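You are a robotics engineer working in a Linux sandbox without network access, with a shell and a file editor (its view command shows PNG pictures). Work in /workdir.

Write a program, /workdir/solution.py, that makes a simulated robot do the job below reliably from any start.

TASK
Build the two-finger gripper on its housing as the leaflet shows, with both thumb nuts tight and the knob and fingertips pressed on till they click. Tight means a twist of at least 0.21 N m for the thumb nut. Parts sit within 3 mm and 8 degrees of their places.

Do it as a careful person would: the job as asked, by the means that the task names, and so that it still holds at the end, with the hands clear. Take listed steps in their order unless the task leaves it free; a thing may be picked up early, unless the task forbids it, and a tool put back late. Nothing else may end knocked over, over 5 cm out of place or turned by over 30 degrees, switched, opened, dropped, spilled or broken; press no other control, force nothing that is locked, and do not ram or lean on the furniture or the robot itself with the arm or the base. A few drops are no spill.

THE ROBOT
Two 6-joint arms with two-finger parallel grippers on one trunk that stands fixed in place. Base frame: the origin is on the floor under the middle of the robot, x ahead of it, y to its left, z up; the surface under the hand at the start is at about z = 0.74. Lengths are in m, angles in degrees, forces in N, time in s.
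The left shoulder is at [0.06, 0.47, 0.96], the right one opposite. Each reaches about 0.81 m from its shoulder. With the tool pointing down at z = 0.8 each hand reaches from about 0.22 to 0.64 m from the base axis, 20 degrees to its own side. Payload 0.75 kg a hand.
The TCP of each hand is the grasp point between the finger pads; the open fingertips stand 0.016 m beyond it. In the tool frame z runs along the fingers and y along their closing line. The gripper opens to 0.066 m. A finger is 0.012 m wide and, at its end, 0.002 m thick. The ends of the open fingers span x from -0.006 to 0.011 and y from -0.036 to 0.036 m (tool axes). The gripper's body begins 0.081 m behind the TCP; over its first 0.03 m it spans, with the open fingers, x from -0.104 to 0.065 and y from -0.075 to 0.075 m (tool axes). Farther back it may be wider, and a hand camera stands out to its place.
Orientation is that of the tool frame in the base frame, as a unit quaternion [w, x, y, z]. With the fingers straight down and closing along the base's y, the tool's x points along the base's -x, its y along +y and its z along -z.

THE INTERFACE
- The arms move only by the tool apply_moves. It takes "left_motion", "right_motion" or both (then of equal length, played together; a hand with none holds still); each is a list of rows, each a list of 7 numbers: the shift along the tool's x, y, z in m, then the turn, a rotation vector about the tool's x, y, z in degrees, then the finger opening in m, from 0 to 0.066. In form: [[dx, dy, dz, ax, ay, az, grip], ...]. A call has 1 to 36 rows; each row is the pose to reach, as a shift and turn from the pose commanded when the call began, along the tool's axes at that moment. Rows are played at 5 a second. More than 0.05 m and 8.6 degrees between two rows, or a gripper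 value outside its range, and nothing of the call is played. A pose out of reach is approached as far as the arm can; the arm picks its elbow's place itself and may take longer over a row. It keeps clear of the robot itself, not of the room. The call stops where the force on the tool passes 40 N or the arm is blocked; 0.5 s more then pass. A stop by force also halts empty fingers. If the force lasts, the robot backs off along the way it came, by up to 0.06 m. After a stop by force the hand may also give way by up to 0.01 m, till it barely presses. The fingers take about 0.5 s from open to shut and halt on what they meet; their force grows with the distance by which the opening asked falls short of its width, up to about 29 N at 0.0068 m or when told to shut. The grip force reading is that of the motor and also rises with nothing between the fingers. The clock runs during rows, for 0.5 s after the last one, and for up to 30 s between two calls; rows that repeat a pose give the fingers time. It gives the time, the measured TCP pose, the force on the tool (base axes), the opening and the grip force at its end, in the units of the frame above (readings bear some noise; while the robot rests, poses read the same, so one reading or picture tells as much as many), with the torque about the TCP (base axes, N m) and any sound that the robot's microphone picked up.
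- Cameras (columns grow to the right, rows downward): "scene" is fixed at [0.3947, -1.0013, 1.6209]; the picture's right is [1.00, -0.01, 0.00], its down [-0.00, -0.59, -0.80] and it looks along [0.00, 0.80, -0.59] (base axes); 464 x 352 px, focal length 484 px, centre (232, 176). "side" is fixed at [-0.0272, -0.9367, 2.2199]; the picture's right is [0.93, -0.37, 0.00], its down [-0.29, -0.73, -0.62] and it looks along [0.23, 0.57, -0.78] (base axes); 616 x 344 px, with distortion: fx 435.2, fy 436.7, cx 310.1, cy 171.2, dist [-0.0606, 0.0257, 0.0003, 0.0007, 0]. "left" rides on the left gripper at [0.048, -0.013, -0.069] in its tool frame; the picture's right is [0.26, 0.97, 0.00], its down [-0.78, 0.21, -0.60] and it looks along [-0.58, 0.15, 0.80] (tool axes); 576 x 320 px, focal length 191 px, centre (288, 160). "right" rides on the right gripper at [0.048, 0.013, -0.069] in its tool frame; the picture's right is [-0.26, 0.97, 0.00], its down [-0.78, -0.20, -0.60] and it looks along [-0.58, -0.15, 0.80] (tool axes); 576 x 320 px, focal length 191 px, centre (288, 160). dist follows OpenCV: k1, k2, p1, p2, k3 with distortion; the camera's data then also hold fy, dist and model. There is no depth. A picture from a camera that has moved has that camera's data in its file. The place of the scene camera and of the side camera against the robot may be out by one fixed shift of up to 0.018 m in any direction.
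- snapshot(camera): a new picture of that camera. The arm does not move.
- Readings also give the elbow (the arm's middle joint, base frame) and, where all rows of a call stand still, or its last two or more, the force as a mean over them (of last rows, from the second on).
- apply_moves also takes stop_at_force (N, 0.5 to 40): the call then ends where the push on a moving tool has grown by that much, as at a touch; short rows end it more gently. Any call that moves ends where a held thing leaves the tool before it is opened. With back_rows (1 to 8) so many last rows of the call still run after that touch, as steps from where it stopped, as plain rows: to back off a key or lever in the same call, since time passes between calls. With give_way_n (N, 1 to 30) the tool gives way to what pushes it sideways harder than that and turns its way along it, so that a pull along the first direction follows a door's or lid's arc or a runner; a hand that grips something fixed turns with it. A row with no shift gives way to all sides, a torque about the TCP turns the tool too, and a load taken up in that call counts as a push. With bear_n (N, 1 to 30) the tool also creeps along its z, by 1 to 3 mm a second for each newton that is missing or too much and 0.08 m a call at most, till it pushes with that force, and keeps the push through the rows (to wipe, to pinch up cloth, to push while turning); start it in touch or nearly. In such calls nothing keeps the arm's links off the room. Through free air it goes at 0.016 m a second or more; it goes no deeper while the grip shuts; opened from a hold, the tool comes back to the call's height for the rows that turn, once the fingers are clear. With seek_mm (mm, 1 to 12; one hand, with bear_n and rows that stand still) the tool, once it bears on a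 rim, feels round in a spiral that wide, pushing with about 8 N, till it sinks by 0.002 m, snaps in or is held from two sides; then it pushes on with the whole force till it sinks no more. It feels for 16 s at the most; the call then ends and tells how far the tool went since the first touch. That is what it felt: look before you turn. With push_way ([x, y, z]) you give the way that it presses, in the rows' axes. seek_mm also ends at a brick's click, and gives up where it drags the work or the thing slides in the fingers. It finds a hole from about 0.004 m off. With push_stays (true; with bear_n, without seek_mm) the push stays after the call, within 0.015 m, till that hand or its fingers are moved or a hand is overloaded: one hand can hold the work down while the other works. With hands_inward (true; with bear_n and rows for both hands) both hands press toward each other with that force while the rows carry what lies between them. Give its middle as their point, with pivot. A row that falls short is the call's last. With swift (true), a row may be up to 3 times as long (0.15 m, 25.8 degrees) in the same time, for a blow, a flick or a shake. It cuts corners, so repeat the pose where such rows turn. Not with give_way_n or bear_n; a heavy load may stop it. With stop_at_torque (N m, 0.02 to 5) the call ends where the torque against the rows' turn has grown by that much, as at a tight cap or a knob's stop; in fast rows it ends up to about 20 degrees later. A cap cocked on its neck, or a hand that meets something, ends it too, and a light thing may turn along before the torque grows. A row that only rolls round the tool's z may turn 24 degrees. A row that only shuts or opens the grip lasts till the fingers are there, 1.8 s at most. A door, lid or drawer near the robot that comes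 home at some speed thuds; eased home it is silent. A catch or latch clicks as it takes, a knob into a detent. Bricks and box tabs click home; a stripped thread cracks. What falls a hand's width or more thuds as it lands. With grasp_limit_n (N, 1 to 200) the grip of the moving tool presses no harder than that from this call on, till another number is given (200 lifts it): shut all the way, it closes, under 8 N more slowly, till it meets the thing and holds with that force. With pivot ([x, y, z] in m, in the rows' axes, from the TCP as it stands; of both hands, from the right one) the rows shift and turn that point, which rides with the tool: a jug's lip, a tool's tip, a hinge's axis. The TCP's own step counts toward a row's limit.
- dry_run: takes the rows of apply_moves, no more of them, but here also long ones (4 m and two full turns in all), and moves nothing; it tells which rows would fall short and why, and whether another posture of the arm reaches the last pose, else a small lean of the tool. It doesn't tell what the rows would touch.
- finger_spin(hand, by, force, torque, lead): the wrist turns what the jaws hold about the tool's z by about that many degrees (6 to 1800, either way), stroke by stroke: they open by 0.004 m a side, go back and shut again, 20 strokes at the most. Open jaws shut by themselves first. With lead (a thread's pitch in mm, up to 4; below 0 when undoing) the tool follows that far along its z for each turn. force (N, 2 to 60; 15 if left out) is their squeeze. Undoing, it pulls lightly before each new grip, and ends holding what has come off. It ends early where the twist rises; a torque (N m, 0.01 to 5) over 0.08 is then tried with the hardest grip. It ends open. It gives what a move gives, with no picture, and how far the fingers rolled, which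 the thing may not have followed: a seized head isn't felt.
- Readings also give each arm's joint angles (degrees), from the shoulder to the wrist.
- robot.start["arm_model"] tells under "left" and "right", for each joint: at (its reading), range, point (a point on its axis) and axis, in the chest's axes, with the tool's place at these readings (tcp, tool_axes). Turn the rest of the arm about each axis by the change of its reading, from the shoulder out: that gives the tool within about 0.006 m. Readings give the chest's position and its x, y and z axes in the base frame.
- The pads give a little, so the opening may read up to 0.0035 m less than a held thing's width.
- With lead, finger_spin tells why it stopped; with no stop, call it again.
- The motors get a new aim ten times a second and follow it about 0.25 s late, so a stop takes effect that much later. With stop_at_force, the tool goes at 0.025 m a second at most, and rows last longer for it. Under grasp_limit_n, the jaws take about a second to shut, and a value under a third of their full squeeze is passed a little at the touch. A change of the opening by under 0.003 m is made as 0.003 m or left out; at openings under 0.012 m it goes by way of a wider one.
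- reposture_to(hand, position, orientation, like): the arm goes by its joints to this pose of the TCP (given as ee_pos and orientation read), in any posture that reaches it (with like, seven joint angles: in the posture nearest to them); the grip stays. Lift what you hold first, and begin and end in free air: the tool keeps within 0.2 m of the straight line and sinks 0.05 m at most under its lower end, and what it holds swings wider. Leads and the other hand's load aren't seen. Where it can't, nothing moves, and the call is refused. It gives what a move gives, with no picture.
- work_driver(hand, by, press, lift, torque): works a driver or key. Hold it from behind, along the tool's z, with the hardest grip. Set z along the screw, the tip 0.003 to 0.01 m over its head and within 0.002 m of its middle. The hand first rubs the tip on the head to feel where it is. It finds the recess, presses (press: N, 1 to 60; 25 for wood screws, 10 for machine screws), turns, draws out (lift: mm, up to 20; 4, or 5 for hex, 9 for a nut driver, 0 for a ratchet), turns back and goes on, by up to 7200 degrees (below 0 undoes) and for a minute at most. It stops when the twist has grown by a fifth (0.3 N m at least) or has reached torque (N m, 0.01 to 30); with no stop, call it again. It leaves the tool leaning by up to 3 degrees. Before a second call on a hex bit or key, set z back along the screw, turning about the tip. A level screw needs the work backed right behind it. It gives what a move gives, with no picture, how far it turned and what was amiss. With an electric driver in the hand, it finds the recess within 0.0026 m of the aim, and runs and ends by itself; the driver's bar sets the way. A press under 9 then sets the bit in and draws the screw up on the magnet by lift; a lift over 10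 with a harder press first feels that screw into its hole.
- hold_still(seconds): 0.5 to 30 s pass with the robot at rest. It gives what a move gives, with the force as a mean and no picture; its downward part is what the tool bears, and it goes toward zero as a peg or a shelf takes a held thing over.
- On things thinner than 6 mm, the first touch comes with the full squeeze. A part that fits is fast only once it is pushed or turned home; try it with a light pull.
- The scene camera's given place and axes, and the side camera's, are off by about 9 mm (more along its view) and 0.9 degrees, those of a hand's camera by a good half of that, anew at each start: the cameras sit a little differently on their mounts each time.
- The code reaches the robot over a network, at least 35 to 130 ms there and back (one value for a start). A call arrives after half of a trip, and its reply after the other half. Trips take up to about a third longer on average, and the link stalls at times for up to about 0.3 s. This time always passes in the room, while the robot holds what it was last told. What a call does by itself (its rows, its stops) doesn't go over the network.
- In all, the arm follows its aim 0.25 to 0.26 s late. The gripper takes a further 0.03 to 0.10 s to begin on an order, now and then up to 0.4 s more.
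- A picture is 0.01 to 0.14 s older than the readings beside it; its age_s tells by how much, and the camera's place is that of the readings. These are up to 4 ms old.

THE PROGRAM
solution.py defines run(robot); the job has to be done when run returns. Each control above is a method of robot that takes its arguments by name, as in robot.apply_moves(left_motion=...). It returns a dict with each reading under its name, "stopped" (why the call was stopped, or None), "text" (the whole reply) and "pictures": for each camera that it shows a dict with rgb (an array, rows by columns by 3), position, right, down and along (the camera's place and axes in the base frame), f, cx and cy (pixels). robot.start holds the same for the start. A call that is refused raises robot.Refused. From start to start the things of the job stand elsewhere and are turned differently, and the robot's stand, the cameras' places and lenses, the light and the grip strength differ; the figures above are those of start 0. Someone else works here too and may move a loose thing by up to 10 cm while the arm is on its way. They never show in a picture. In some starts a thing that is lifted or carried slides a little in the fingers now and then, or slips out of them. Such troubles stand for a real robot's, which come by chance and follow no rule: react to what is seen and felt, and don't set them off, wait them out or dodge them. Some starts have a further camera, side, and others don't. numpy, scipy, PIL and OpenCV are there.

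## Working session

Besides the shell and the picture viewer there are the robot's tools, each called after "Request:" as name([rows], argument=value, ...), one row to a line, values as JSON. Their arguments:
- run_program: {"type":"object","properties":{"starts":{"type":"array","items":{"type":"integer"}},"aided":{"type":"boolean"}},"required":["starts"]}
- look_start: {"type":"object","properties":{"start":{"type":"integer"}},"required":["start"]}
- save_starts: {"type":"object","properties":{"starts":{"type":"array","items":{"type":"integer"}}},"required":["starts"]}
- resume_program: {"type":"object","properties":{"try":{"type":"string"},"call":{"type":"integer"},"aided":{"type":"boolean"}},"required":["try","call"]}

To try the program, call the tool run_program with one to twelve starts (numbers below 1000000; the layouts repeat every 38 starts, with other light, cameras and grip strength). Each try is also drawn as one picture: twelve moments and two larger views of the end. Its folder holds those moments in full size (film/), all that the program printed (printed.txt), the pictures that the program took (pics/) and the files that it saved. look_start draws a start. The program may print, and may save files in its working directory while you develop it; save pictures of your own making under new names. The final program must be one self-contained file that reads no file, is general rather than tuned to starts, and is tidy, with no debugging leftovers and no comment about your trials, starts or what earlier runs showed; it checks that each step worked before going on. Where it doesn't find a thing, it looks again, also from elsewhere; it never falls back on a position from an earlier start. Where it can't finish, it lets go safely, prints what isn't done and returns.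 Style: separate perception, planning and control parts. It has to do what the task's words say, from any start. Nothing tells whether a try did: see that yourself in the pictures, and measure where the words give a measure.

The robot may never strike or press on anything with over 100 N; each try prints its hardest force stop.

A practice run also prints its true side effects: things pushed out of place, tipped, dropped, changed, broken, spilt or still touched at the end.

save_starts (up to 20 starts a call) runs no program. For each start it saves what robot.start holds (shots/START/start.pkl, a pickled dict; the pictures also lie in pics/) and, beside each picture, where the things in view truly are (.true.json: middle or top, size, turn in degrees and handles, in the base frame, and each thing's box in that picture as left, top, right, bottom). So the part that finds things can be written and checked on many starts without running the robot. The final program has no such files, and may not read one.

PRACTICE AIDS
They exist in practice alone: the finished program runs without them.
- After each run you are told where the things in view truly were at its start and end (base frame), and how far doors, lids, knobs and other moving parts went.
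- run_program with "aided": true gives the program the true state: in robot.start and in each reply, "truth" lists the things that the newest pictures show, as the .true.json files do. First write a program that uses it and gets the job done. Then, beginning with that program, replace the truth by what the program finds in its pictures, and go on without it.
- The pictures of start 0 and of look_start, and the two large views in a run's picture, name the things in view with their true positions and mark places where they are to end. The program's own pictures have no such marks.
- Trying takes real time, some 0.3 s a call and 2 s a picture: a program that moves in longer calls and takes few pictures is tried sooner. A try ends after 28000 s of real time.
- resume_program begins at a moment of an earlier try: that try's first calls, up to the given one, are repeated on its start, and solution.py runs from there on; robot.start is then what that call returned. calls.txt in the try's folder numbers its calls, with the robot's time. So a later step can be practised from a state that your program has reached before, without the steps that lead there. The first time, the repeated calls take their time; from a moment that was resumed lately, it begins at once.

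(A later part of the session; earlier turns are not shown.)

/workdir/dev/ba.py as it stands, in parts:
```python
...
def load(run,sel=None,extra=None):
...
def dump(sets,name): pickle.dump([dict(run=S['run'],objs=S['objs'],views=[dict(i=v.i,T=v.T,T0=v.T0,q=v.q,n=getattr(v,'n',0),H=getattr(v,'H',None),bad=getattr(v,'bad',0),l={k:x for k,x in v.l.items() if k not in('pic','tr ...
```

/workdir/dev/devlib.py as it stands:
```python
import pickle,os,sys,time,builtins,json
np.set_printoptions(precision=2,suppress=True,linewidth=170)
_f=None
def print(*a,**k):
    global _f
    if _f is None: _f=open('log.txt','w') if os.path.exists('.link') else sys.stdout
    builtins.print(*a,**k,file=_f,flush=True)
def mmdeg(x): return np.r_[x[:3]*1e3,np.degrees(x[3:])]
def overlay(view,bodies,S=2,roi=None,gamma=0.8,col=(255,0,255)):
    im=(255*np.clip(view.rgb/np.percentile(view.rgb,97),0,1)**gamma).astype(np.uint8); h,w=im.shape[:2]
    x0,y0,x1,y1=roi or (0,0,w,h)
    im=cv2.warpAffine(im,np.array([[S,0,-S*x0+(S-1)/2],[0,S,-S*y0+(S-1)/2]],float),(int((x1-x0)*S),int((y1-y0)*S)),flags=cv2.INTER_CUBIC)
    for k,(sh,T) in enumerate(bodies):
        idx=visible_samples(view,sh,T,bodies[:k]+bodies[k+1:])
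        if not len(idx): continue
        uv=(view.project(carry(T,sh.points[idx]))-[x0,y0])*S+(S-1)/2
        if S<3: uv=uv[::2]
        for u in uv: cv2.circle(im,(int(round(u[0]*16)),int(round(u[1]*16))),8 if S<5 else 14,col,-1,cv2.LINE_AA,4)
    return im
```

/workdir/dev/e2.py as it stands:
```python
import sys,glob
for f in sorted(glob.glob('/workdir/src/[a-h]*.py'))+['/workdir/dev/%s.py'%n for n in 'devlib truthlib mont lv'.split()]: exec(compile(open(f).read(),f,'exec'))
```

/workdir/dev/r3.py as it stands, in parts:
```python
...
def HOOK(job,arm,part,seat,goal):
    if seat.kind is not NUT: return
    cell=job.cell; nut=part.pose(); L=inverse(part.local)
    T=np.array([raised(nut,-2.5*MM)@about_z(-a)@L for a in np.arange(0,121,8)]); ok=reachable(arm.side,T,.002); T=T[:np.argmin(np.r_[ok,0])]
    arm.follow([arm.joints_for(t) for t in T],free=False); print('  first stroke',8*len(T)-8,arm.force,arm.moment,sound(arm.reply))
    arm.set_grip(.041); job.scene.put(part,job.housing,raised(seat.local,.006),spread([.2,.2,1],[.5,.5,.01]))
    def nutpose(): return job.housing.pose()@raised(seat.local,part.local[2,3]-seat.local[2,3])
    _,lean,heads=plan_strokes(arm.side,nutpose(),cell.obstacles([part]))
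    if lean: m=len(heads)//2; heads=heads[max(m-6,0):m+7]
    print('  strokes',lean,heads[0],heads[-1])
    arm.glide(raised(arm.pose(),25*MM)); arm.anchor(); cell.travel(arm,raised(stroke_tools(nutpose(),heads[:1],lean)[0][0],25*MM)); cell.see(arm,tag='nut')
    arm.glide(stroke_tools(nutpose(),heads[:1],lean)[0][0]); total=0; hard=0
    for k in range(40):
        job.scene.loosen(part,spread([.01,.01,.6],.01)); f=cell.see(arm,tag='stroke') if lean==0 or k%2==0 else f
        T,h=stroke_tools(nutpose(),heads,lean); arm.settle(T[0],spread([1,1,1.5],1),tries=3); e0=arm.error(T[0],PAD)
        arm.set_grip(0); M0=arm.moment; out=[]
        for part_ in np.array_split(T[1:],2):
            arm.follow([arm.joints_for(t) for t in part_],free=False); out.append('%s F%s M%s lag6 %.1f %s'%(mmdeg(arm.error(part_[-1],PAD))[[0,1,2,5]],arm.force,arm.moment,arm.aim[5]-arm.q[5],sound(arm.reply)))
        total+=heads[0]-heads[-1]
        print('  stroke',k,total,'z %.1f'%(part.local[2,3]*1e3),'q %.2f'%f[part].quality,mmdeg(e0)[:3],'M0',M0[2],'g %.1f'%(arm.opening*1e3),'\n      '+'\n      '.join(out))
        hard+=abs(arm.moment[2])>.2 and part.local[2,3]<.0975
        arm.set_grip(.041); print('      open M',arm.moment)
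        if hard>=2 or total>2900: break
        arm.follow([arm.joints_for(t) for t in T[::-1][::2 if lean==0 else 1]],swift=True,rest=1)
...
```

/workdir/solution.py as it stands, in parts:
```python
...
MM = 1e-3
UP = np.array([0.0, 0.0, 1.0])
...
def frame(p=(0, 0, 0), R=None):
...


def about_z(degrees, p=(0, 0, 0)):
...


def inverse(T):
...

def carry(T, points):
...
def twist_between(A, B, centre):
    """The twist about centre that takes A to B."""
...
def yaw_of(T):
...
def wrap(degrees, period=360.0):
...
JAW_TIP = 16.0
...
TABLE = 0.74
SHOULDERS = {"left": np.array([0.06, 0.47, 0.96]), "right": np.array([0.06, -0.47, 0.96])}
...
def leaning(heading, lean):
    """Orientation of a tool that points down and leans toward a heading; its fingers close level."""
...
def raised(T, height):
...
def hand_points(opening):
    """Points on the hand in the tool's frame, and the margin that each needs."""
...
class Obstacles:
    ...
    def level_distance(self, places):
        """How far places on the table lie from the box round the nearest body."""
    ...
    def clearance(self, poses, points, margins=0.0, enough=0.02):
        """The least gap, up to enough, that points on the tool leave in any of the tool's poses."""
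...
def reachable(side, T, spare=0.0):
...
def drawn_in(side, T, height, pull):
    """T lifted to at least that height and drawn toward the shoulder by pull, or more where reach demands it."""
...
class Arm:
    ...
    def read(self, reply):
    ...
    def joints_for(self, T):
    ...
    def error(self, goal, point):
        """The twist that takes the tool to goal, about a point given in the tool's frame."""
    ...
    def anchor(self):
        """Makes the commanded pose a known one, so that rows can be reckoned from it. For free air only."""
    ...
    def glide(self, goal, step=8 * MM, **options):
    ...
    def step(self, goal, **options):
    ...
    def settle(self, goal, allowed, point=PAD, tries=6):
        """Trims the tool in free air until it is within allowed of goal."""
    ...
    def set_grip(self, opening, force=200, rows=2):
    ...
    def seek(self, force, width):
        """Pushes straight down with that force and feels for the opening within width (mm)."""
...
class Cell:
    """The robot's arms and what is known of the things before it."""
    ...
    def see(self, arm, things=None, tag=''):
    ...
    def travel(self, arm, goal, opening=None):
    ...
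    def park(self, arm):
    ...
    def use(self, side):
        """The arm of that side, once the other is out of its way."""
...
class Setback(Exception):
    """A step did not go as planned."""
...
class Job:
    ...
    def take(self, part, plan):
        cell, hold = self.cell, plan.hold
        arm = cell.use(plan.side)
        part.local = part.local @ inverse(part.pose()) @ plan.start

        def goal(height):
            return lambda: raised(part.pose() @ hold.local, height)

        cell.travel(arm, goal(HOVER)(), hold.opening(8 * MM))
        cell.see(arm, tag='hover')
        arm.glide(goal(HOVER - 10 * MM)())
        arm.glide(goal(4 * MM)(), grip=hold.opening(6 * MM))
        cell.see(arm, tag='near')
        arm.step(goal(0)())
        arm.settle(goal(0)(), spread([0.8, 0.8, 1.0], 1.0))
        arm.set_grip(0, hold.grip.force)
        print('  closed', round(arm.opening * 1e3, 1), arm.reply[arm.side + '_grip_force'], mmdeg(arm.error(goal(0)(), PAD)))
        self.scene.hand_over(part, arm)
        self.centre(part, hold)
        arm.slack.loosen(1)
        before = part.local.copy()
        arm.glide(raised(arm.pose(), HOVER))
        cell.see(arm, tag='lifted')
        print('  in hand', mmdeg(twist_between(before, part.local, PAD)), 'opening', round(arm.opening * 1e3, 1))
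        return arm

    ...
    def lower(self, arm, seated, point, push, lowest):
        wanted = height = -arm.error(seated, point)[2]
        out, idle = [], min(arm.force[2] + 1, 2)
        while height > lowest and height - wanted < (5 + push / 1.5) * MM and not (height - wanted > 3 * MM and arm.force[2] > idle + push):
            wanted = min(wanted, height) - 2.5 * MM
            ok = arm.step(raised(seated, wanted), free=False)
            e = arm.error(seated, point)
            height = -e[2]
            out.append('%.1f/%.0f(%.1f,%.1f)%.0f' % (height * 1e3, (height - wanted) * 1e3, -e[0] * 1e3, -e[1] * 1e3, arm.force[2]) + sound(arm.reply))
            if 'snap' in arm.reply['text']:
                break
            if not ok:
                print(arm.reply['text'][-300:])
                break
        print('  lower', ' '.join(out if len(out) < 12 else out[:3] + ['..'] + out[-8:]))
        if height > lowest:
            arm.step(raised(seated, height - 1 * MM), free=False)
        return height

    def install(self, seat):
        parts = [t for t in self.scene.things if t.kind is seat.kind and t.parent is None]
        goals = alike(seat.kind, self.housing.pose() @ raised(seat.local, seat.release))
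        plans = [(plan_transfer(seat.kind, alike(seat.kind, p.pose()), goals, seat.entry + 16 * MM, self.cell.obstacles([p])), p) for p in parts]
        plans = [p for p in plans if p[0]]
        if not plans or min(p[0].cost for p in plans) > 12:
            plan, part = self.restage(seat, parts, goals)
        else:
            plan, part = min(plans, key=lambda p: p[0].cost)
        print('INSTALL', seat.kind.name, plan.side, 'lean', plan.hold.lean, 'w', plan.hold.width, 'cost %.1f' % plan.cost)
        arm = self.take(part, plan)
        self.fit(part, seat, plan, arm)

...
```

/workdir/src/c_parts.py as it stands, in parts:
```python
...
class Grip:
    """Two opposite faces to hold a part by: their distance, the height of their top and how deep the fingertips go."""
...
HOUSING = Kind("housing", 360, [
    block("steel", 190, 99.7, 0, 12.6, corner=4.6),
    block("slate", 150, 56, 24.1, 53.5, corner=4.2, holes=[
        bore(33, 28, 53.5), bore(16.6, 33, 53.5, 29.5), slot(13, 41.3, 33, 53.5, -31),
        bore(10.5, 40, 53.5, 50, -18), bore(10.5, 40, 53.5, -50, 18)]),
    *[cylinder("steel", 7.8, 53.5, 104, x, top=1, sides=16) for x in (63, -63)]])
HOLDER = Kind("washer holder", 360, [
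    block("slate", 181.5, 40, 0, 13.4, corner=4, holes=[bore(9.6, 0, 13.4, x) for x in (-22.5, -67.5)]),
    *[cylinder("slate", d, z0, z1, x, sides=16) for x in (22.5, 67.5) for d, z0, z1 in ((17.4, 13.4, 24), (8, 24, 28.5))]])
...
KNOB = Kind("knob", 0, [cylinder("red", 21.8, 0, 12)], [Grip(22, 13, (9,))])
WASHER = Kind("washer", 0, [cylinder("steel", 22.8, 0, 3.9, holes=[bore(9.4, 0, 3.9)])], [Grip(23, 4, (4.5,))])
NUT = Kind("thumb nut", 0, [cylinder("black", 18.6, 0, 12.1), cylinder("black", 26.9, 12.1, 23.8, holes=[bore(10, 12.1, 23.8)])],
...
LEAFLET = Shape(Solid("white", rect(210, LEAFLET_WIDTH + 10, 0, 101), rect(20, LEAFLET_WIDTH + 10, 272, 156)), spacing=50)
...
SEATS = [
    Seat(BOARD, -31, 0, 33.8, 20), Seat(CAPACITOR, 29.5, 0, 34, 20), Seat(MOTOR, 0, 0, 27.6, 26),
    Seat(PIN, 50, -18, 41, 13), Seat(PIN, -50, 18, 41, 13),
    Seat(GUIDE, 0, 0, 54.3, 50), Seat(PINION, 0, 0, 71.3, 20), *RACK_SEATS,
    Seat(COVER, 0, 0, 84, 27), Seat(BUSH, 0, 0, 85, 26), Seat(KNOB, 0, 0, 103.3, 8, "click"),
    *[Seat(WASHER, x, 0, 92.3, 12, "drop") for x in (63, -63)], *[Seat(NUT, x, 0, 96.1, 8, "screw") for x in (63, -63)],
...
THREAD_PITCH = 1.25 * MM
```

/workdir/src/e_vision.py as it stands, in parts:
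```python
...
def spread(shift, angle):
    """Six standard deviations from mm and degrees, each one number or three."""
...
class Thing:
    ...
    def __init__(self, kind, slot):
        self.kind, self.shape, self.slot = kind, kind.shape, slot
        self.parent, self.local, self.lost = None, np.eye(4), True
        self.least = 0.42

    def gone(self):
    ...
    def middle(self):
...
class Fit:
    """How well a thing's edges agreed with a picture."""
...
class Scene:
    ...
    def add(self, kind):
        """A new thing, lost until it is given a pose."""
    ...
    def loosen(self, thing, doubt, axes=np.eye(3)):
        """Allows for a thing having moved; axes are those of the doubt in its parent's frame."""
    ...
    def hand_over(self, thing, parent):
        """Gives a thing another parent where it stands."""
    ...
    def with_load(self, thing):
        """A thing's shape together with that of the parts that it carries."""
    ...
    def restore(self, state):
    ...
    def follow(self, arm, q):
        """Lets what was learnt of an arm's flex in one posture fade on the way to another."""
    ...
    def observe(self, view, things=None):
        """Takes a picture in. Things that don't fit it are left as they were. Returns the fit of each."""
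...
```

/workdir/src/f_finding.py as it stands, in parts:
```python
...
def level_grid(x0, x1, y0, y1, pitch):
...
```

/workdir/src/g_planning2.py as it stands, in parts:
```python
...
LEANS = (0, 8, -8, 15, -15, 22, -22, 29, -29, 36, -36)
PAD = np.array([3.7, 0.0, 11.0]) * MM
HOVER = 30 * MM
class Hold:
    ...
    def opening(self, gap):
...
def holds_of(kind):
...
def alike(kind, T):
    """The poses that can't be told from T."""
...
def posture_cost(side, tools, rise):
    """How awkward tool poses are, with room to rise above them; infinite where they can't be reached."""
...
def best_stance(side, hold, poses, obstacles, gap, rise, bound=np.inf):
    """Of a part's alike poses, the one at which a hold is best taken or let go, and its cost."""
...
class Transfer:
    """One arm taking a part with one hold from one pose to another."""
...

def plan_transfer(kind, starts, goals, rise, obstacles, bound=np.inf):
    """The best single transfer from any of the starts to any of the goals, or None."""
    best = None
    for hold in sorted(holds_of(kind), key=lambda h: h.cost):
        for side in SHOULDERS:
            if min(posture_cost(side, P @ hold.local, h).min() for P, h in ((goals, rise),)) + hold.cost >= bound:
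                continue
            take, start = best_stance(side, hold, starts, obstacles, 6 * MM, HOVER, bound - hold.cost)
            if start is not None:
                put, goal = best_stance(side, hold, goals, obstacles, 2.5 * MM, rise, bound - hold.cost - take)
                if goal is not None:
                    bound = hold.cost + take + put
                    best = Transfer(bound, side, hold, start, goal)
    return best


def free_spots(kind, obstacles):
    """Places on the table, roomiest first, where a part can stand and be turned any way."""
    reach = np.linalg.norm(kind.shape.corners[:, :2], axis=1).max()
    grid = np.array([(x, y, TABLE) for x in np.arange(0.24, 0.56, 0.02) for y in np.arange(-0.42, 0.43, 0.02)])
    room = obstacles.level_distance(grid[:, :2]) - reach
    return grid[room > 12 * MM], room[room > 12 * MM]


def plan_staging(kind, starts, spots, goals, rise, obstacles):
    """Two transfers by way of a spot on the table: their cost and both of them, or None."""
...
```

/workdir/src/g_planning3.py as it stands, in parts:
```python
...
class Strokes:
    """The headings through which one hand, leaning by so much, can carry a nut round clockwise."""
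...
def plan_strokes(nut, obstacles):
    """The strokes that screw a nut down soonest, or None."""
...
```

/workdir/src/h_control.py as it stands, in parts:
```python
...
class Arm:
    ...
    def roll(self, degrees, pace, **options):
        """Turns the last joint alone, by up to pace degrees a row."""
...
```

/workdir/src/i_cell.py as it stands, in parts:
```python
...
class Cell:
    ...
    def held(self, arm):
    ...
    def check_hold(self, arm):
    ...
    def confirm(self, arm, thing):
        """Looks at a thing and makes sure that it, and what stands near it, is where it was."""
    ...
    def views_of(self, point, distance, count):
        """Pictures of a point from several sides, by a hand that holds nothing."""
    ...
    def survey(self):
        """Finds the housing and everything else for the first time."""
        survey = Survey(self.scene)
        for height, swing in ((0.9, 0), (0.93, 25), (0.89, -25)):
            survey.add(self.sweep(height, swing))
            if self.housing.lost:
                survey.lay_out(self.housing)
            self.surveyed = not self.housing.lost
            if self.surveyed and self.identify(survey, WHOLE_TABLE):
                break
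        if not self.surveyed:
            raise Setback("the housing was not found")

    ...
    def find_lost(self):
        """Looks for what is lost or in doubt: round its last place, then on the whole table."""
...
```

```bash
cd /workdir; python3 - <<'E'
def sub(f,*pairs):
    s=open(f).read()
    for a,b in zip(pairs[::2],pairs[1::2]):
        assert a in s,(f,a); s=s.replace(a,b)
    open(f,'w').write(s)
sub('src/g_planning2.py','''def plan_transfer(kind, starts, goals, rise, obstacles, bound=np.inf):
    """The best single transfer from any of the starts to any of the goals, or None."""
    best = None
    for hold in sorted(holds_of(kind), key=lambda h: h.cost):
        for side in SHOULDERS:
            if min(posture_cost(side, P @ hold.local, h).min() for P, h in ((goals, rise),)) + hold.cost >= bound:
                continue
            take, start = best_stance(side, hold, starts, obstacles, 6 * MM, HOVER, bound - hold.cost)
            if start is not None:
                put, goal = best_stance(side, hold, goals, obstacles, 2.5 * MM, rise, bound - hold.cost - take)
                if goal is not None:
                    bound = hold.cost + take + put
                    best = Transfer(bound, side, hold, start, goal)
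    return best
''','''def plan_transfer(kind, starts, goals, rise, obstacles, failed=()):
    """The best single transfer from any of the starts to any of the goals, or None. It shuns the likes of those that failed."""
    best, bound = None, np.inf
    for hold in sorted(holds_of(kind), key=lambda h: h.cost):
        for side in SHOULDERS:
            cost = hold.cost + 2 * sum((old.side, old.hold.lean) == (side, hold.lean) for old in failed)
            if posture_cost(side, goals @ hold.local, rise).min() + cost >= bound:
                continue
            take, start = best_stance(side, hold, starts, obstacles, 6 * MM, HOVER, bound - cost)
            if start is not None:
                put, goal = best_stance(side, hold, goals, obstacles, 2.5 * MM, rise, bound - cost - take)
                if goal is not None:
                    bound = cost + take + put
                    best = Transfer(bound, side, hold, start, goal)
    return best
''','''def free_spots(kind, obstacles):
    """Places on the table, roomiest first, where a part can stand and be turned any way."""
    reach = np.linalg.norm(kind.shape.corners[:, :2], axis=1).max()
    grid = np.array([(x, y, TABLE) for x in np.arange(0.24, 0.56, 0.02) for y in np.arange(-0.42, 0.43, 0.02)])
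    room = obstacles.level_distance(grid[:, :2]) - reach
    return grid[room > 12 * MM], room[room > 12 * MM]
''','''def free_spots(kind, obstacles, table):
    """Places on the table where a part can stand and be turned any way, and the room round each."""
    reach = np.linalg.norm(kind.shape.corners[:, :2], axis=1).max()
    grid = level_grid(max(0.24, table[0] + reach + 0.02 if table else 0.3), 0.56, -0.42, 0.42, 0.02).reshape(-1, 3) + TABLE * UP
    room = obstacles.level_distance(grid[:, :2]) - reach
    return grid[room > 12 * MM], room[room > 12 * MM]


def plan_set_down(side, hold, spots, obstacles):
    """A roomy place, and a way round, for standing a held part on the table. None if there is none."""
    places, room = spots
    poses = np.array([about_z(yaw, place) for place in places for yaw in range(0, 360, 30)]).reshape(-1, 4, 4)
    costs = posture_cost(side, poses @ hold.local, HOVER) + np.repeat(
        6 * np.clip(1 - room / 0.07, 0, 1) ** 2 + 4 * np.linalg.norm(places[:, :2] - [0.4, 0], axis=1), 12)
    for k in np.argsort(costs)[:300:3]:
        if best_stance(side, hold, poses[k:k + 1], obstacles, 6 * MM, HOVER)[1] is not None:
            return poses[k]
    return None


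def plan_removal(kind, starts, spots, obstacles):
    """A transfer of a part to a roomy place, or None."""
    takes = [(cost + hold.cost, side, hold, start) for hold in holds_of(kind) for side in SHOULDERS
             for cost, start in [best_stance(side, hold, starts, obstacles, 6 * MM, HOVER)] if start is not None]
    for cost, side, hold, start in sorted(takes, key=lambda t: t[0])[:6]:
        goal = plan_set_down(side, hold, spots, obstacles)
        if goal is not None:
            return Transfer(cost, side, hold, start, goal)
    return None


def plan_press(top, obstacles):
    """The arm, its tool pose and the point of its shut fingers for pressing straight down on a point. None if there is none."""
    options = []
    for lean in LEANS:
        point = np.array([3.7 + 4.8 * np.sign(lean), 0, JAW_TIP]) * MM
        tools = np.array([frame(top - R @ point, R) for R in (leaning(heading, lean) for heading in range(0, 360, 15))])
        for side in SHOULDERS:
            options += [(cost + (lean / 10) ** 2, side, T, point) for cost, T in zip(posture_cost(side, tools, HOVER), tools)]
    for cost, side, T, point in sorted(options, key=lambda o: o[0]):
        if np.isfinite(cost) and obstacles.clearance(T, *hand_points(0)) > 3 * MM:
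            return side, T, point
    return None
''')
sub('src/c_parts.py','[Grip(23, 4, (4.5,))]','[Grip(23, 4, (4.5, 3.0))]')
E
cat > src/j_job.py <<'E'


# ======================================================================================
# Control: taking parts and putting them down
# ======================================================================================

def take(cell, part, plan):
    """Grips a part as planned and lifts it. Returns the arm."""
    scene, hold, arm = cell.scene, plan.hold, cell.use(plan.side)
    part.local = part.local @ inverse(part.pose()) @ plan.start

    def goal(height):
        return raised(part.pose() @ hold.local, height)

    cell.travel(arm, goal(HOVER), hold.opening(8 * MM))
    cell.confirm(arm, part)
    arm.glide(goal(HOVER - 10 * MM))
    if not arm.glide(goal(4 * MM), grip=hold.opening(6 * MM), rest=1) or np.abs(arm.error(goal(4 * MM), PAD)[:3]).max() > 6 * MM:
        cell.doubted.add(part)
        raise Setback(f"the hand did not get down to the {part.kind.name}")
    cell.confirm(arm, part)
    arm.step(goal(0))
    arm.settle(goal(0), spread([0.8, 0.8, 1.0], 1.0))
    arm.set_grip(0, hold.grip.force)
    if arm.opening > hold.width + 1.5 * MM:
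        arm.set_grip(0, hold.grip.force)
    note('  closed %.1f' % (arm.opening * 1e3), arm.reply[arm.side + '_grip_force'], mmdeg(arm.error(goal(0), PAD))) #D
    if not -4.5 * MM < arm.opening - hold.width < 2 * MM:
        arm.set_grip(hold.opening(8 * MM))
        cell.doubted.add(part)
        raise Setback(f"the fingers did not close on the {part.kind.name}")
    scene.hand_over(part, arm)
    part.local = frame([0, -carry(part.local @ hold.local, PAD)[1], 0]) @ part.local
    scene.loosen(part, spread([0.4, 0.4, 0.3], [0.7, 1.0, 1.0 if part.kind.period else 0.01]))
    cell.rise(arm, HOVER + max(part.rim - part.pose()[2, 3], 0))
    before = part.local.copy() #D
    cell.see(arm)
    note('  in hand', mmdeg(twist_between(before, part.local, PAD))) #D
    return arm


def lower(arm, goal, point, push, lowest):
    """Goes down toward a tool pose until something bears the push, a click is heard or point is at lowest above it.

    Returns how high the point then is.
    """
    wanted = height = -arm.error(goal, point)[2]
    idle, clicks = min(arm.force[2] + 1, 2), arm.clicks
    out = [] #D
    while height > lowest and arm.clicks == clicks:
        lead = height - wanted
        if lead > (5 + push / 1.5) * MM or lead > 3 * MM and arm.force[2] > idle + push:
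            break
        wanted = min(wanted, height) - 2.5 * MM
        going = arm.step(raised(goal, wanted), free=False)
        height = -arm.error(goal, point)[2]
        e = arm.error(goal, point); out.append('%.1f/%.0f(%.1f,%.1f)%.0f' % (height * 1e3, (height - wanted) * 1e3, -e[0] * 1e3, -e[1] * 1e3, arm.force[2]) + sound(arm.reply)) #D
        if not going:
            break
    note('  lower', ' '.join(out if len(out) < 10 else out[:3] + ['..'] + out[-6:])) #D
    if height - wanted > 3 * MM:
        arm.step(raised(goal, height - 1 * MM), free=False)
    return height


def set_down(cell, arm, part, pose):
    """Stands the held part on the table at a pose."""
    def goal(height):
        return raised(pose, height) @ inverse(part.local)

    cell.travel(arm, goal(HOVER))
    cell.see(arm)
    arm.glide(goal(4 * MM))
    lower(arm, goal(0), part.local[:3, 3], 3, -8 * MM)
    cell.check_hold(arm)
    stood = part.pose()
    arm.set_grip(arm.opening + 12 * MM)
    cell.scene.put(part, None, about_z(yaw_of(stood), [*stood[:2, 3], TABLE]),
                   spread([1.5, 1.5, 0.05], [0.02, 0.02, 2 if part.kind.period else 0.01]))
    cell.rise(arm, HOVER)
    cell.confirm(arm, part)


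# ======================================================================================
# Control: screwing a thumb nut down
# ======================================================================================

class NutRunner:
    """Runs a nut that stands on its stud down in strokes, and tightens it."""

    TIGHT, AIM = 0.24, 0.29

    def __init__(self, cell, seat, nut):
        self.cell, self.seat, self.nut = cell, seat, nut
        self.strokes = plan_strokes(self.axis(), cell.obstacles([nut]))
        if self.strokes is None:
            raise Setback("no hand can turn the thumb nut")
        self.arm = cell.use(self.strokes.side)
        note('STROKES', self.arm.side, self.strokes.lean, self.strokes.headings[[0, -1]]) #D

    def axis(self):
        return self.cell.housing.pose() @ frame(self.nut.local[:3, 3])

    def gap(self):
        return self.nut.local[2, 3] - self.seat.local[2, 3]

    def tool(self, heading, firm=False):
        return self.strokes.tool(self.axis(), heading, firm)

    def look(self):
        self.cell.scene.loosen(self.nut, spread([0.02, 0.02, 0.6], 0.01))
        self.cell.confirm(self.arm, self.cell.housing)

    def come_down(self, heading, firm=False):
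        self.cell.travel(self.arm, raised(self.tool(heading, firm), 25 * MM), self.strokes.hold.opening(Strokes.GAP))
        self.look()
        self.arm.glide(self.tool(heading, firm), rest=1)
        self.look()

    def grip(self, heading, firm=False):
        self.arm.settle(self.tool(heading, firm), spread([0.8, 0.8, 1.5], 1), tries=4)
        self.arm.set_grip(0)
        if abs(self.arm.opening - self.strokes.hold.width + 1.5 * MM) > 3.5 * MM:
            self.let_go()
            raise Setback("the fingers did not close on the thumb nut")

    def let_go(self):
        return self.arm.set_grip(self.strokes.hold.opening(Strokes.GAP))

    def sweep(self, headings, sink=0.0, **options):
        """Carries the hand round the nut. False where it was stopped."""
        arm = self.arm
        if self.strokes.lean:
            return arm.follow([arm.joints_for(raised(self.tool(h), -sink)) for h in headings[1:]], free=False, **options)
        if sink:
            arm.step(raised(self.tool(headings[0]), -sink), free=False)
        return arm.roll(headings[0] - headings[-1], 22 if options.pop("swift", False) else 8, **options)

    def run_down(self):
        """Strokes until the twist rises. Returns the angle that the hand turned."""
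        headings, turned = self.strokes.headings, 0.0
        self.come_down(headings[0])
        while True:
            self.grip(headings[0])
            free = self.sweep(headings, 2 * MM * (self.gap() > self.seat.release - 1 * MM), stop_at_torque=0.1)
            angle = (headings[0] - self.strokes.heading(self.axis(), self.arm.pose()) + 20) % 360 - 20
            note('  stroke %.0f gap %.1f' % (angle, self.gap() * 1e3), mmdeg(self.arm.error(self.tool(headings[0] - angle), PAD))[:3], self.arm.force, self.arm.moment, 'g %.1f' % (self.arm.opening * 1e3), sound(self.arm.reply)) #D
            turned += angle
            self.nut.local = raised(self.nut.local, -min(THREAD_PITCH * angle / 360, max(self.gap(), 0)))
            if not self.let_go() or not free or turned > 2600:
                self.cell.rise(self.arm, 25 * MM)
                self.look()
                return turned
            self.sweep(headings[::-1], swift=True)
            self.look()

    def tighten(self):
        """Turns on in short steps. Returns the twist reached, against what the empty hand reads on the same way."""
        arm, headings = self.arm, self.strokes.headings
        headings = headings[max(len(headings) // 2 - 3, 0)] - np.arange(0, min(46, np.ptp(headings) + 1), 5)
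        self.come_down(headings[0], True)

        def turn_to(heading):
            return arm.follow([arm.joints_for(self.tool(heading, True))], free=False)

        idle = []
        for heading in headings[1:]:
            turn_to(heading)
            idle.append(arm.moment[2])
        for heading in headings[-2::-3]:
            turn_to(heading)
        arm.step(self.tool(headings[0], True))
        self.grip(headings[0], True)
        twist = 0.0
        out = [] #D
        for heading in headings[1:]:
            going = turn_to(heading)
            astray = np.linalg.norm(arm.error(self.tool(self.strokes.heading(self.axis(), arm.pose()), True), PAD)[:2])
            twist = max(twist, arm.moment[2] - np.mean(idle))
            out.append('%.0f:M%.2f e%.1f F%.0f%s' % (wrap(headings[0] - self.strokes.heading(self.axis(), arm.pose())), arm.moment[2], astray * 1e3, np.hypot(*arm.force[:2]), sound(arm.reply))) #D
            if twist > self.AIM or astray > 3.5 * MM or not going:
                break
        note('  tighten %.2f idle' % twist, np.array(idle), ' | '.join(out)) #D
        self.let_go()
        self.cell.rise(arm, 25 * MM)
        self.look()
        return twist

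    def run(self):
        turned = 0.0
        for _ in range(8):
            turned += self.run_down()
            note('  run down %.0f gap %.1f' % (turned, self.gap() * 1e3)) #D
            if self.gap() < 1.8 * MM and any(self.tighten() > enough for enough in (self.AIM - 0.02, self.TIGHT)):
                return
            if turned > 2600:
                break
        raise Setback("the thumb nut did not get tight")


# ======================================================================================
# The job
# ======================================================================================

NUDGES = np.array([(0, 0, 0), (0, 0, 0), (0.8, 0, 0), (-0.8, 0, 0), (0, 0.8, 0), (0, -0.8, 0)]) * MM
HOME = 2 * MM


class Job:
    """Builds the gripper, seat by seat in the leaflet's order."""

    def __init__(self, cell):
        self.cell, self.scene, self.housing = cell, cell.scene, cell.housing
        self.placed, self.done = {}, []
        self.plan, self.failed = None, []

    def build(self):
        if not self.cell.surveyed:
            self.cell.survey()
        for seat in SEATS[len(self.done):]:
            checkpoint(self) #D
            self.failed = []
            for tries_left in range(8, -1, -1):
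                try:
                    self.complete(seat)
                    break
                except Setback as setback:
                    note('SETBACK', setback) #D
                    if not tries_left:
                        raise setback
                    self.draw_back()
            self.done.append(seat)

    def draw_back(self):
        for arm in self.cell.arms.values():
            if arm not in self.cell.parked:
                try:
                    self.cell.rise(arm, np.clip(0.92 - arm.pose()[2, 3], 0.015, 0.05))
                except Setback:
                    pass

    def complete(self, seat):
        cell = self.cell
        if seat in self.placed and self.placed[seat].parent is not self.housing:
            del self.placed[seat]
        if cell.doubted or any(t.lost and t.kind in (seat.kind, HOUSING, HOLDER) for t in self.scene.things):
            cell.find_lost()
        if self.housing.lost:
            raise Setback("the housing was not found")
        if seat not in self.placed:
            self.fit(seat, *self.fetch(seat))
        if seat.how == "screw":
            NutRunner(cell, seat, self.placed[seat]).run()
        elif seat.how == "click" and not self.placed[seat].clicked:
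            self.press(seat, self.placed[seat])

    def place_of(self, seat):
        """Where on the housing a part belongs, given where the sliding part under it has come to lie."""
        if not seat.on:
            return seat.local
        shift = (self.placed[seat.on].local @ inverse(seat.on.local) @ seat.local)[:2, 3] - seat.local[:2, 3]
        return frame(np.r_[shift, 0]) @ seat.local

    def goals(self, seat):
        return alike(seat.kind, self.housing.pose() @ raised(self.place_of(seat), seat.release))

    def spots(self, part):
        return free_spots(part.kind, self.cell.obstacles([part]), self.scene.table)

    def fetch(self, seat):
        """Gets a part for a seat into a hand. Returns the arm, the part and its goal."""
        cell, rise = self.cell, seat.entry + 16 * MM
        for arm in cell.arms.values():
            part = cell.held(arm)
            if part:
                hold, obstacles = self.plan.hold, cell.obstacles()
                hold.local = inverse(part.local)
                cost, goal = best_stance(arm.side, hold, self.goals(seat), obstacles, 2.5 * MM, rise)
                if part.kind is seat.kind and self.plan not in self.failed and cost < 10:
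                    return cell.use(arm.side), part, goal
                self.put_away(arm, part)
        for _ in range(4):
            parts = [t for t in self.scene.things if t.kind is seat.kind and not t.gone() and t not in self.placed.values()]
            if not parts:
                raise Setback(f"the {seat.kind.name} was not found")
            part, self.plan, direct = self.choose(seat, parts, rise)
            note('INSTALL' if direct else 'MOVE', part.kind.name, self.plan.side, 'lean', self.plan.hold.lean, 'w', self.plan.hold.width, 'cost %.1f' % self.plan.cost, 't %.0f' % cell.arms[self.plan.side].reply['time']) #D
            arm = take(cell, part, self.plan)
            if direct:
                return arm, part, self.plan.goal
            set_down(cell, arm, part, self.plan.goal)
        raise Setback(f"the {seat.kind.name} could not be taken to its place")

    def put_away(self, arm, part):
        pose = plan_set_down(arm.side, self.plan.hold, self.spots(part), self.cell.obstacles())
        if pose is None:
            raise Setback(f"there is no room to put the {part.kind.name} down")
        set_down(self.cell, self.cell.use(arm.side), part, pose)

    def choose(self, seat, parts, rise):
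        """The next transfer: of a part to its seat, else to a spot that suits better, else of a thing that is in the way."""
        cell, kind, goals = self.cell, seat.kind, self.goals(seat)
        options = []
        for part in parts:
            plan = plan_transfer(kind, alike(kind, part.pose()), goals, rise, cell.obstacles([part]), self.failed)
            options += [(plan.cost, part, plan, True)] if plan else []
        for part in parts if not options or min(o[0] for o in options) > 11 else ():
            staging = plan_staging(kind, alike(kind, part.pose()), self.spots(part), goals, rise, cell.obstacles([part]))
            if staging:
                options.append((max(staging[1].cost, staging[2].cost) + 5, part, staging[1], False))
        if options:
            return min(options, key=lambda o: o[0])[1:]
        for part in parts:
            near = [t for t in self.scene.things if t.parent is None and t is not part and t.kind.grips and not t.lost]
            for other in sorted(near, key=lambda t: np.linalg.norm(t.middle() - part.middle()) - t.shape.radius)[:3]:
                if plan_removal(kind, alike(kind, part.pose()), self.spots(part), cell.obstacles([part, other])):
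                    plan = plan_removal(other.kind, alike(other.kind, other.pose()),
                                        free_spots(other.kind, cell.obstacles(), self.scene.table), cell.obstacles([other]))
                    if plan:
                        return other, plan, False
        raise Setback(f"the {kind.name} can't be reached")

    def fit(self, seat, arm, part, goal):
        """Puts the held part into its seat and lets go."""
        cell, housing = self.cell, self.housing
        way_round = frame(R=(inverse(housing.pose()) @ goal)[:3, :3])
        if seat.on:
            self.scene.loosen(self.placed[seat.on], spread([1.2, 0.2, 0.1], 0.2))

        def place():
            return frame(self.place_of(seat)[:3, 3]) @ way_round

        def tool(height):
            return housing.pose() @ raised(place(), height) @ inverse(part.local)

        def gap():
            return twist_between(housing.pose() @ place(), part.pose(), part.pose()[:3, 3])

        clear = max(seat.entry + 16 * MM, self.scene.with_load(housing).high[2] + 10 * MM - seat.local[2, 3])
        cell.travel(arm, drawn_in(arm.side, tool(clear), 0, 0))
        cell.confirm(arm, housing)
        arm.glide(tool(seat.entry + 11 * MM))
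        clicks = arm.clicks
        for nudge in NUDGES:
            arm.step(tool(seat.entry + 7 * MM), rest=1)
            cell.confirm(arm, housing)
            for height in (4 * MM, 2 * MM):
                arm.step(frame(nudge) @ tool(seat.entry + height))
            arm.settle(frame(nudge) @ tool(seat.entry + 2 * MM), spread([0.5, 0.5, 1.3], 0.7), part.local[:3, 3])
            note('  entry', mmdeg(arm.error(frame(nudge) @ tool(seat.entry + 2 * MM), part.local[:3, 3]))) #D
            push, lowest = {"click": (24, -2 * MM), "drop": (5, seat.release)}.get(seat.how, (5, -6 * MM))
            height = lower(arm, frame(nudge) @ tool(0), part.local[:3, 3], push, lowest)
            cell.check_hold(arm)
            if seat.how == "slide" and height > HOME + 0.5 * MM:
                arm.seek(8, 3)
                note('  SEEK', mmdeg(gap()), sound(arm.reply)[:150]) #D
            cell.see(arm)
            note('  DOWN', mmdeg(gap())) #D
            if arm.clicks > clicks and seat.how == "click" or self.is_home(seat, gap()):
                break
            arm.glide(tool(seat.entry + 10 * MM), free=False)
            arm.anchored or arm.anchor()
        else:
            self.failed.append(self.plan)
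            raise Setback(f"the {part.kind.name} did not go in")
        part.clicked = arm.clicks > clicks
        if seat.how == "screw":
            self.start_thread(arm, part)
        height = 0 if part.clicked or seat.how not in ("click", "screw") else gap()[2]
        arm.set_grip(self.plan.hold.opening((7 if seat.how == "screw" else 2.5) * MM))
        self.scene.put(part, housing, raised(place(), height), spread([0.3, 0.3, 2], [0.5, 0.5, 1 if part.kind.period else 0.01]))
        self.placed[seat] = part
        cell.rise(arm, HOVER)
        self.inspect(seat, arm, part)

    @staticmethod
    def is_home(seat, gap):
        """Whether a held part that is this far from its place may be let go."""
        highest = {"click": seat.entry - 1 * MM, "drop": seat.entry - 4 * MM, "screw": seat.entry}.get(seat.how, HOME)
        lowest = seat.release - 2.5 * MM if seat.how == "screw" else -np.inf
        return lowest < gap[2] < highest and np.linalg.norm(gap[:2]) < (1.8 if seat.how in ("screw", "click") else 3.2) * MM

    def start_thread(self, arm, nut):
        """Gives the held nut its first turn, as far as the hand has room."""
        obstacles, outline = self.cell.obstacles(), hand_points(self.plan.hold.opening(Strokes.GAP))
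        path = []
        for angle in range(0, 121, 8):
            tool = raised(nut.pose(), -2 * MM) @ about_z(-angle) @ inverse(nut.local)
            if not reachable(arm.side, np.array([tool, raised(tool, HOVER)])).all() or obstacles.clearance(tool, *outline) < 1.5 * MM:
                break
            path.append(arm.joints_for(tool))
        if path:
            arm.follow(path, free=False)
        note('  first stroke', 8 * len(path), arm.force, arm.moment, sound(arm.reply)) #D

    def inspect(self, seat, arm, part):
        """Makes sure by sight that a part that was let go sits in its place."""
        scene, place = self.scene, part.local
        doubt = spread([0.4, 0.4, 2], [0.5, 0.5, 1 if part.kind.period else 0.01])

        def judge(view):
            before, results = scene.state(), []
            for lift in np.arange(0, seat.entry + 3 * MM, 5 * MM):
                scene.put(part, self.housing, raised(place, lift), doubt)
                fits = scene.observe(view)
                fit = fits.get(part, Fit())
                results.append((fit.quality - 0.08 * (lift > 0) if fit.seen > 5 else -1, scene.state()))
                record(self.cell, view, fits) if not lift else 0 #D
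                scene.restore(before)
                if results[0][0] > 0.58:
                    break
            quality, state = max(results, key=lambda r: r[0])
            if quality > 0.4:
                scene.restore(state)
            note('  SEATED', part.kind.name, mmdeg(twist_between(seat.local, part.local, seat.local[:3, 3]))[:3], *['%.2f' % r[0] for r in results]) #D
            return quality

        quality = judge(arm.look())
        if quality <= 0.4:
            quality = max([quality] + [judge(view) for view in self.cell.views_of(part.middle(), 0.09, 2)])
        if 0 <= quality < 0.33:
            del self.placed[seat]
            scene.put(part, None, part.pose(), doubt)
            part.lost = True
            raise Setback(f"the {part.kind.name} is not in its place")
        if part.local[2, 3] - seat.local[2, 3] > 3.3 * MM and seat.how not in ("click", "screw"):
            del self.placed[seat]
            part.rim = self.housing.pose()[2, 3] + seat.local[2, 3] + seat.entry - 20 * MM
            raise Setback(f"the {part.kind.name} is not all the way in")

    def press(self, seat, part):
        """Presses on a part with the shut fingers until it clicks."""
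        cell = self.cell

        def top():
            return carry(self.housing.pose(), np.r_[part.local[:2, 3], seat.local[2, 3] + part.shape.high[2]])

        plan = plan_press(top(), cell.obstacles([part]))
        if plan is None:
            raise Setback(f"no hand can press the {part.kind.name} on")
        side, pose, point = plan
        arm = cell.use(side)

        def tool(height):
            return frame(top() + height * UP - pose[:3, :3] @ point, pose[:3, :3])

        cell.travel(arm, tool(seat.entry + 22 * MM), 0.03)
        self.scene.loosen(part, spread([0.3, 0.3, 1], 0.3))
        cell.confirm(arm, self.housing)
        arm.set_grip(0)
        arm.glide(tool(seat.entry + 3 * MM))
        arm.settle(tool(seat.entry + 3 * MM), spread([1, 1, 1.5], 1.5), point)
        clicks = arm.clicks
        height = lower(arm, tool(0), point, 27, -4 * MM)
        cell.rise(arm, HOVER)
        arm.set_grip(0.04)
        part.local = raised(part.local, seat.local[2, 3] - part.local[2, 3])
        self.inspect(seat, arm, part)
        part.clicked = arm.clicks > clicks or max(height, part.local[2, 3] - seat.local[2, 3]) < 1 * MM
        if not part.clicked:
            raise Setback(f"the {part.kind.name} did not click")

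    def withdraw(self):
        """Stands down whatever a hand still holds, and takes both hands out of the way."""
        self.draw_back() if len(self.done) < len(SEATS) else None
        for arm in self.cell.arms.values():
            try:
                if self.cell.held(arm):
                    self.put_away(arm, self.cell.held(arm))
                self.cell.park(arm)
            except Setback as setback:
                print(f"The {arm.side} hand is not out of the way: {setback}.")


def run(robot):
    job = Job(Cell(robot))
    try:
        job.build()
    except (Setback, robot.Refused) as trouble:
        left = ", ".join(seat.kind.name for seat in SEATS[len(job.done):])
        print(f"Not finished, as {trouble}. Not fitted: {left}.")
    job.withdraw()
E
python3 - <<'E'
s=open('/workdir/src/e_vision.py').read()
s=s.replace("        self.least = 0.42\n","        self.least, self.rim, self.clicked = 0.42, 0.0, False\n")
open('/workdir/src/e_vision.py','w').write(s)
E
cat > dev/hooks.py <<'E'
LOG=[]; CALLS=[0]; CHECK=[]; _nf=None
def note(*a):
    global _nf
    if _nf is None: _nf=open('log.txt','w') if os.path.exists('.link') else sys.stdout
    builtins.print(*a,file=_nf,flush=True)
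def sound(r): return ' '.join(l for l in r['text'].split('\n') if not l.startswith(('time','left_','right_','chest','left joints','right joints','stops so far'))).replace('; the commanded pose is now the measured one','')
def record(cell,v,fits=None,T0=None):
    LOG.append(dict(tag=sys._getframe(2).f_code.co_name+'/'+sys._getframe(3).f_code.co_name,side=v.arm.side,call=CALLS[0],f=v.focal,T=v.T.copy(),tool=v.tool.copy(),q=v.q,g=v.opening,read=v.read_pose,reply={k:x for k,x in v.arm.reply.items() if k!='pictures'},pic={k:x for k,x in LASTPIC[0].items() if k!='rgb'},
        jpg=cv2.imencode('.webp',v.rgb,[cv2.IMWRITE_WEBP_QUALITY,101])[1],things=[(t.kind.name,t.pose(v),isinstance(t.parent,Arm)) for t in cell.scene.things if not t.gone()]))
    with open('log.pks','ab') as f: pickle.dump(LOG[-1],f)
    LOG[-1]=None
    if fits: note('  see #%d'%(len(LOG)-1),mmdeg(twist_between(T0,v.T,T0[:3,3]))[:3] if T0 is not None else '',' '.join('%s %.2f'%(t.kind.name[:8],f.quality) for t,f in fits.items() if f.seen>5 and isinstance(t,Thing) and (f.quality<.45 or isinstance(t.parent,Arm) or t.kind is HOUSING)))
LASTPIC=[None]
class Counting:
    def __init__(s,r): s._r=r; s.start=r.start; s.Refused=r.Refused
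    def __getattr__(s,n):
        f=getattr(s._r,n)
        def g(**k):
            CALLS[0]+=1; r=f(**k)
            if n=='snapshot': LASTPIC[0]=r['pictures'][k['camera']]
            elif 'heard' in r['text'] or r['stopped']: note('    [call %d] %s'%(CALLS[0],sound(r)[:160]))
            return r
        return g
def checkpoint(job):
    c=job.cell; sc=c.scene; ix=lambda p:None if p is None else p.side if isinstance(p,Arm) else sc.things.index(p)
    CHECK.append(dict(call=CALLS[0],done=len(job.done),placed={SEATS.index(s):ix(t) for s,t in job.placed.items()},parked=[a.side for a in c.parked],doubted=[ix(t) for t in c.doubted],P=sc.P.copy(),table=sc.table,leaf=sc.fixtures[1][1],
        things=[(ix(t.parent),{k:v for k,v in vars(t).items() if k not in('kind','shape','parent')}) for t in sc.things],
        arms={s:({k:v for k,v in vars(a).items() if k not in('robot','slack','reply')},a.slack.x.copy(),a.slack.P.copy(),sc.last_posture[a],{k:v for k,v in a.reply.items() if k!='pictures'}) for s,a in c.arms.items()},start=START[0]))
    pickle.dump(CHECK,open('check.pkl','wb')); note('CHECKPOINT',len(job.done),'call',CALLS[0])
START=[None]
def revive(robot,ck):
    robot.start=ck['start']; job=Job(Cell(robot)); c=job.cell; sc=c.scene; CALLS[0]=ck['call']
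    ob=lambda i:None if i is None else c.arms[i] if isinstance(i,str) else sc.things[i]
    for t,(p,d) in zip(sc.things,ck['things']): t.parent=ob(p); vars(t).update(d)
    for s,(d,x,P,lp,rep) in ck['arms'].items(): a=c.arms[s]; vars(a).update(d); a.slack.x,a.slack.P,sc.last_posture[a],a.reply=x,P,lp,rep
    sc.P,sc.table=ck['P'],ck['table']; sc.fixtures[1:]=[(LEAFLET,ck['leaf'])]; c.surveyed=True; c.parked={ob(s) for s in ck['parked']}; c.doubted={ob(i) for i in ck['doubted']}
    job.done=SEATS[:ck['done']]; job.placed={SEATS[k]:ob(i) for k,i in ck['placed'].items()}
    return job
RESUME=None; STOP=None
def run(robot):
    robot=Counting(robot); t0=time.time()
    if RESUME: job=revive(robot,[c for c in pickle.load(open('/workdir/runs/%s/check.pkl'%RESUME[0],'rb')) if c['done']==RESUME[1]][0])
    else: job=Job(Cell(robot))
    START[0]=dict(robot.start,pictures={s:dict(p,rgb=None) for s,p in robot.start['pictures'].items()}); pickle.dump(START[0],open('start.pkl','wb'))
    if STOP: del SEATS[STOP:]
    try: job.build()
    except Exception as e:
        import traceback; note(traceback.format_exc()); builtins.print('FAILED at',len(job.done),repr(e))
    try: job.withdraw()
    except Exception: import traceback; note(traceback.format_exc())
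    note('END',len(job.done),'real %.0f s, cpu %.0f s'%(time.time()-t0,time.process_time()))
E
cat > dev/mk.sh <<'E'
#!/bin/bash
# usage: mk.sh ["extra python"] -> solution.py (dev build);  mk.sh final -> clean build
cd /workdir
if [ "$1" = final ]; then cat src/[a-z]*.py | grep -v '#D$' > solution.py
else (cat src/[a-z]*.py; grep -v -E '^(_f=None|def print|    global _f|    if _f is None|    builtins.print)' dev/devlib.py; cat dev/hooks.py; echo "$1") > solution.py; fi
python3 -c "compile(open('solution.py').read(),'s','exec')"
E
sed -i "s/\[a-h\]\*.py/[a-z]*.py/" dev/e2.py; dev/mk.sh; python3 -m pyflakes solution.py 2>&1 | head -5; df -h /workdir | tail -1; du -sh runs; free -m | head -2
```

```text
python3.13: No module named pyflakes
/dev/vda        252G  3.5G   78G   5% /
1.2G	runs
               total        used        free      shared  buff/cache   available
Mem:            3984         307        3760          13          81        3677
```

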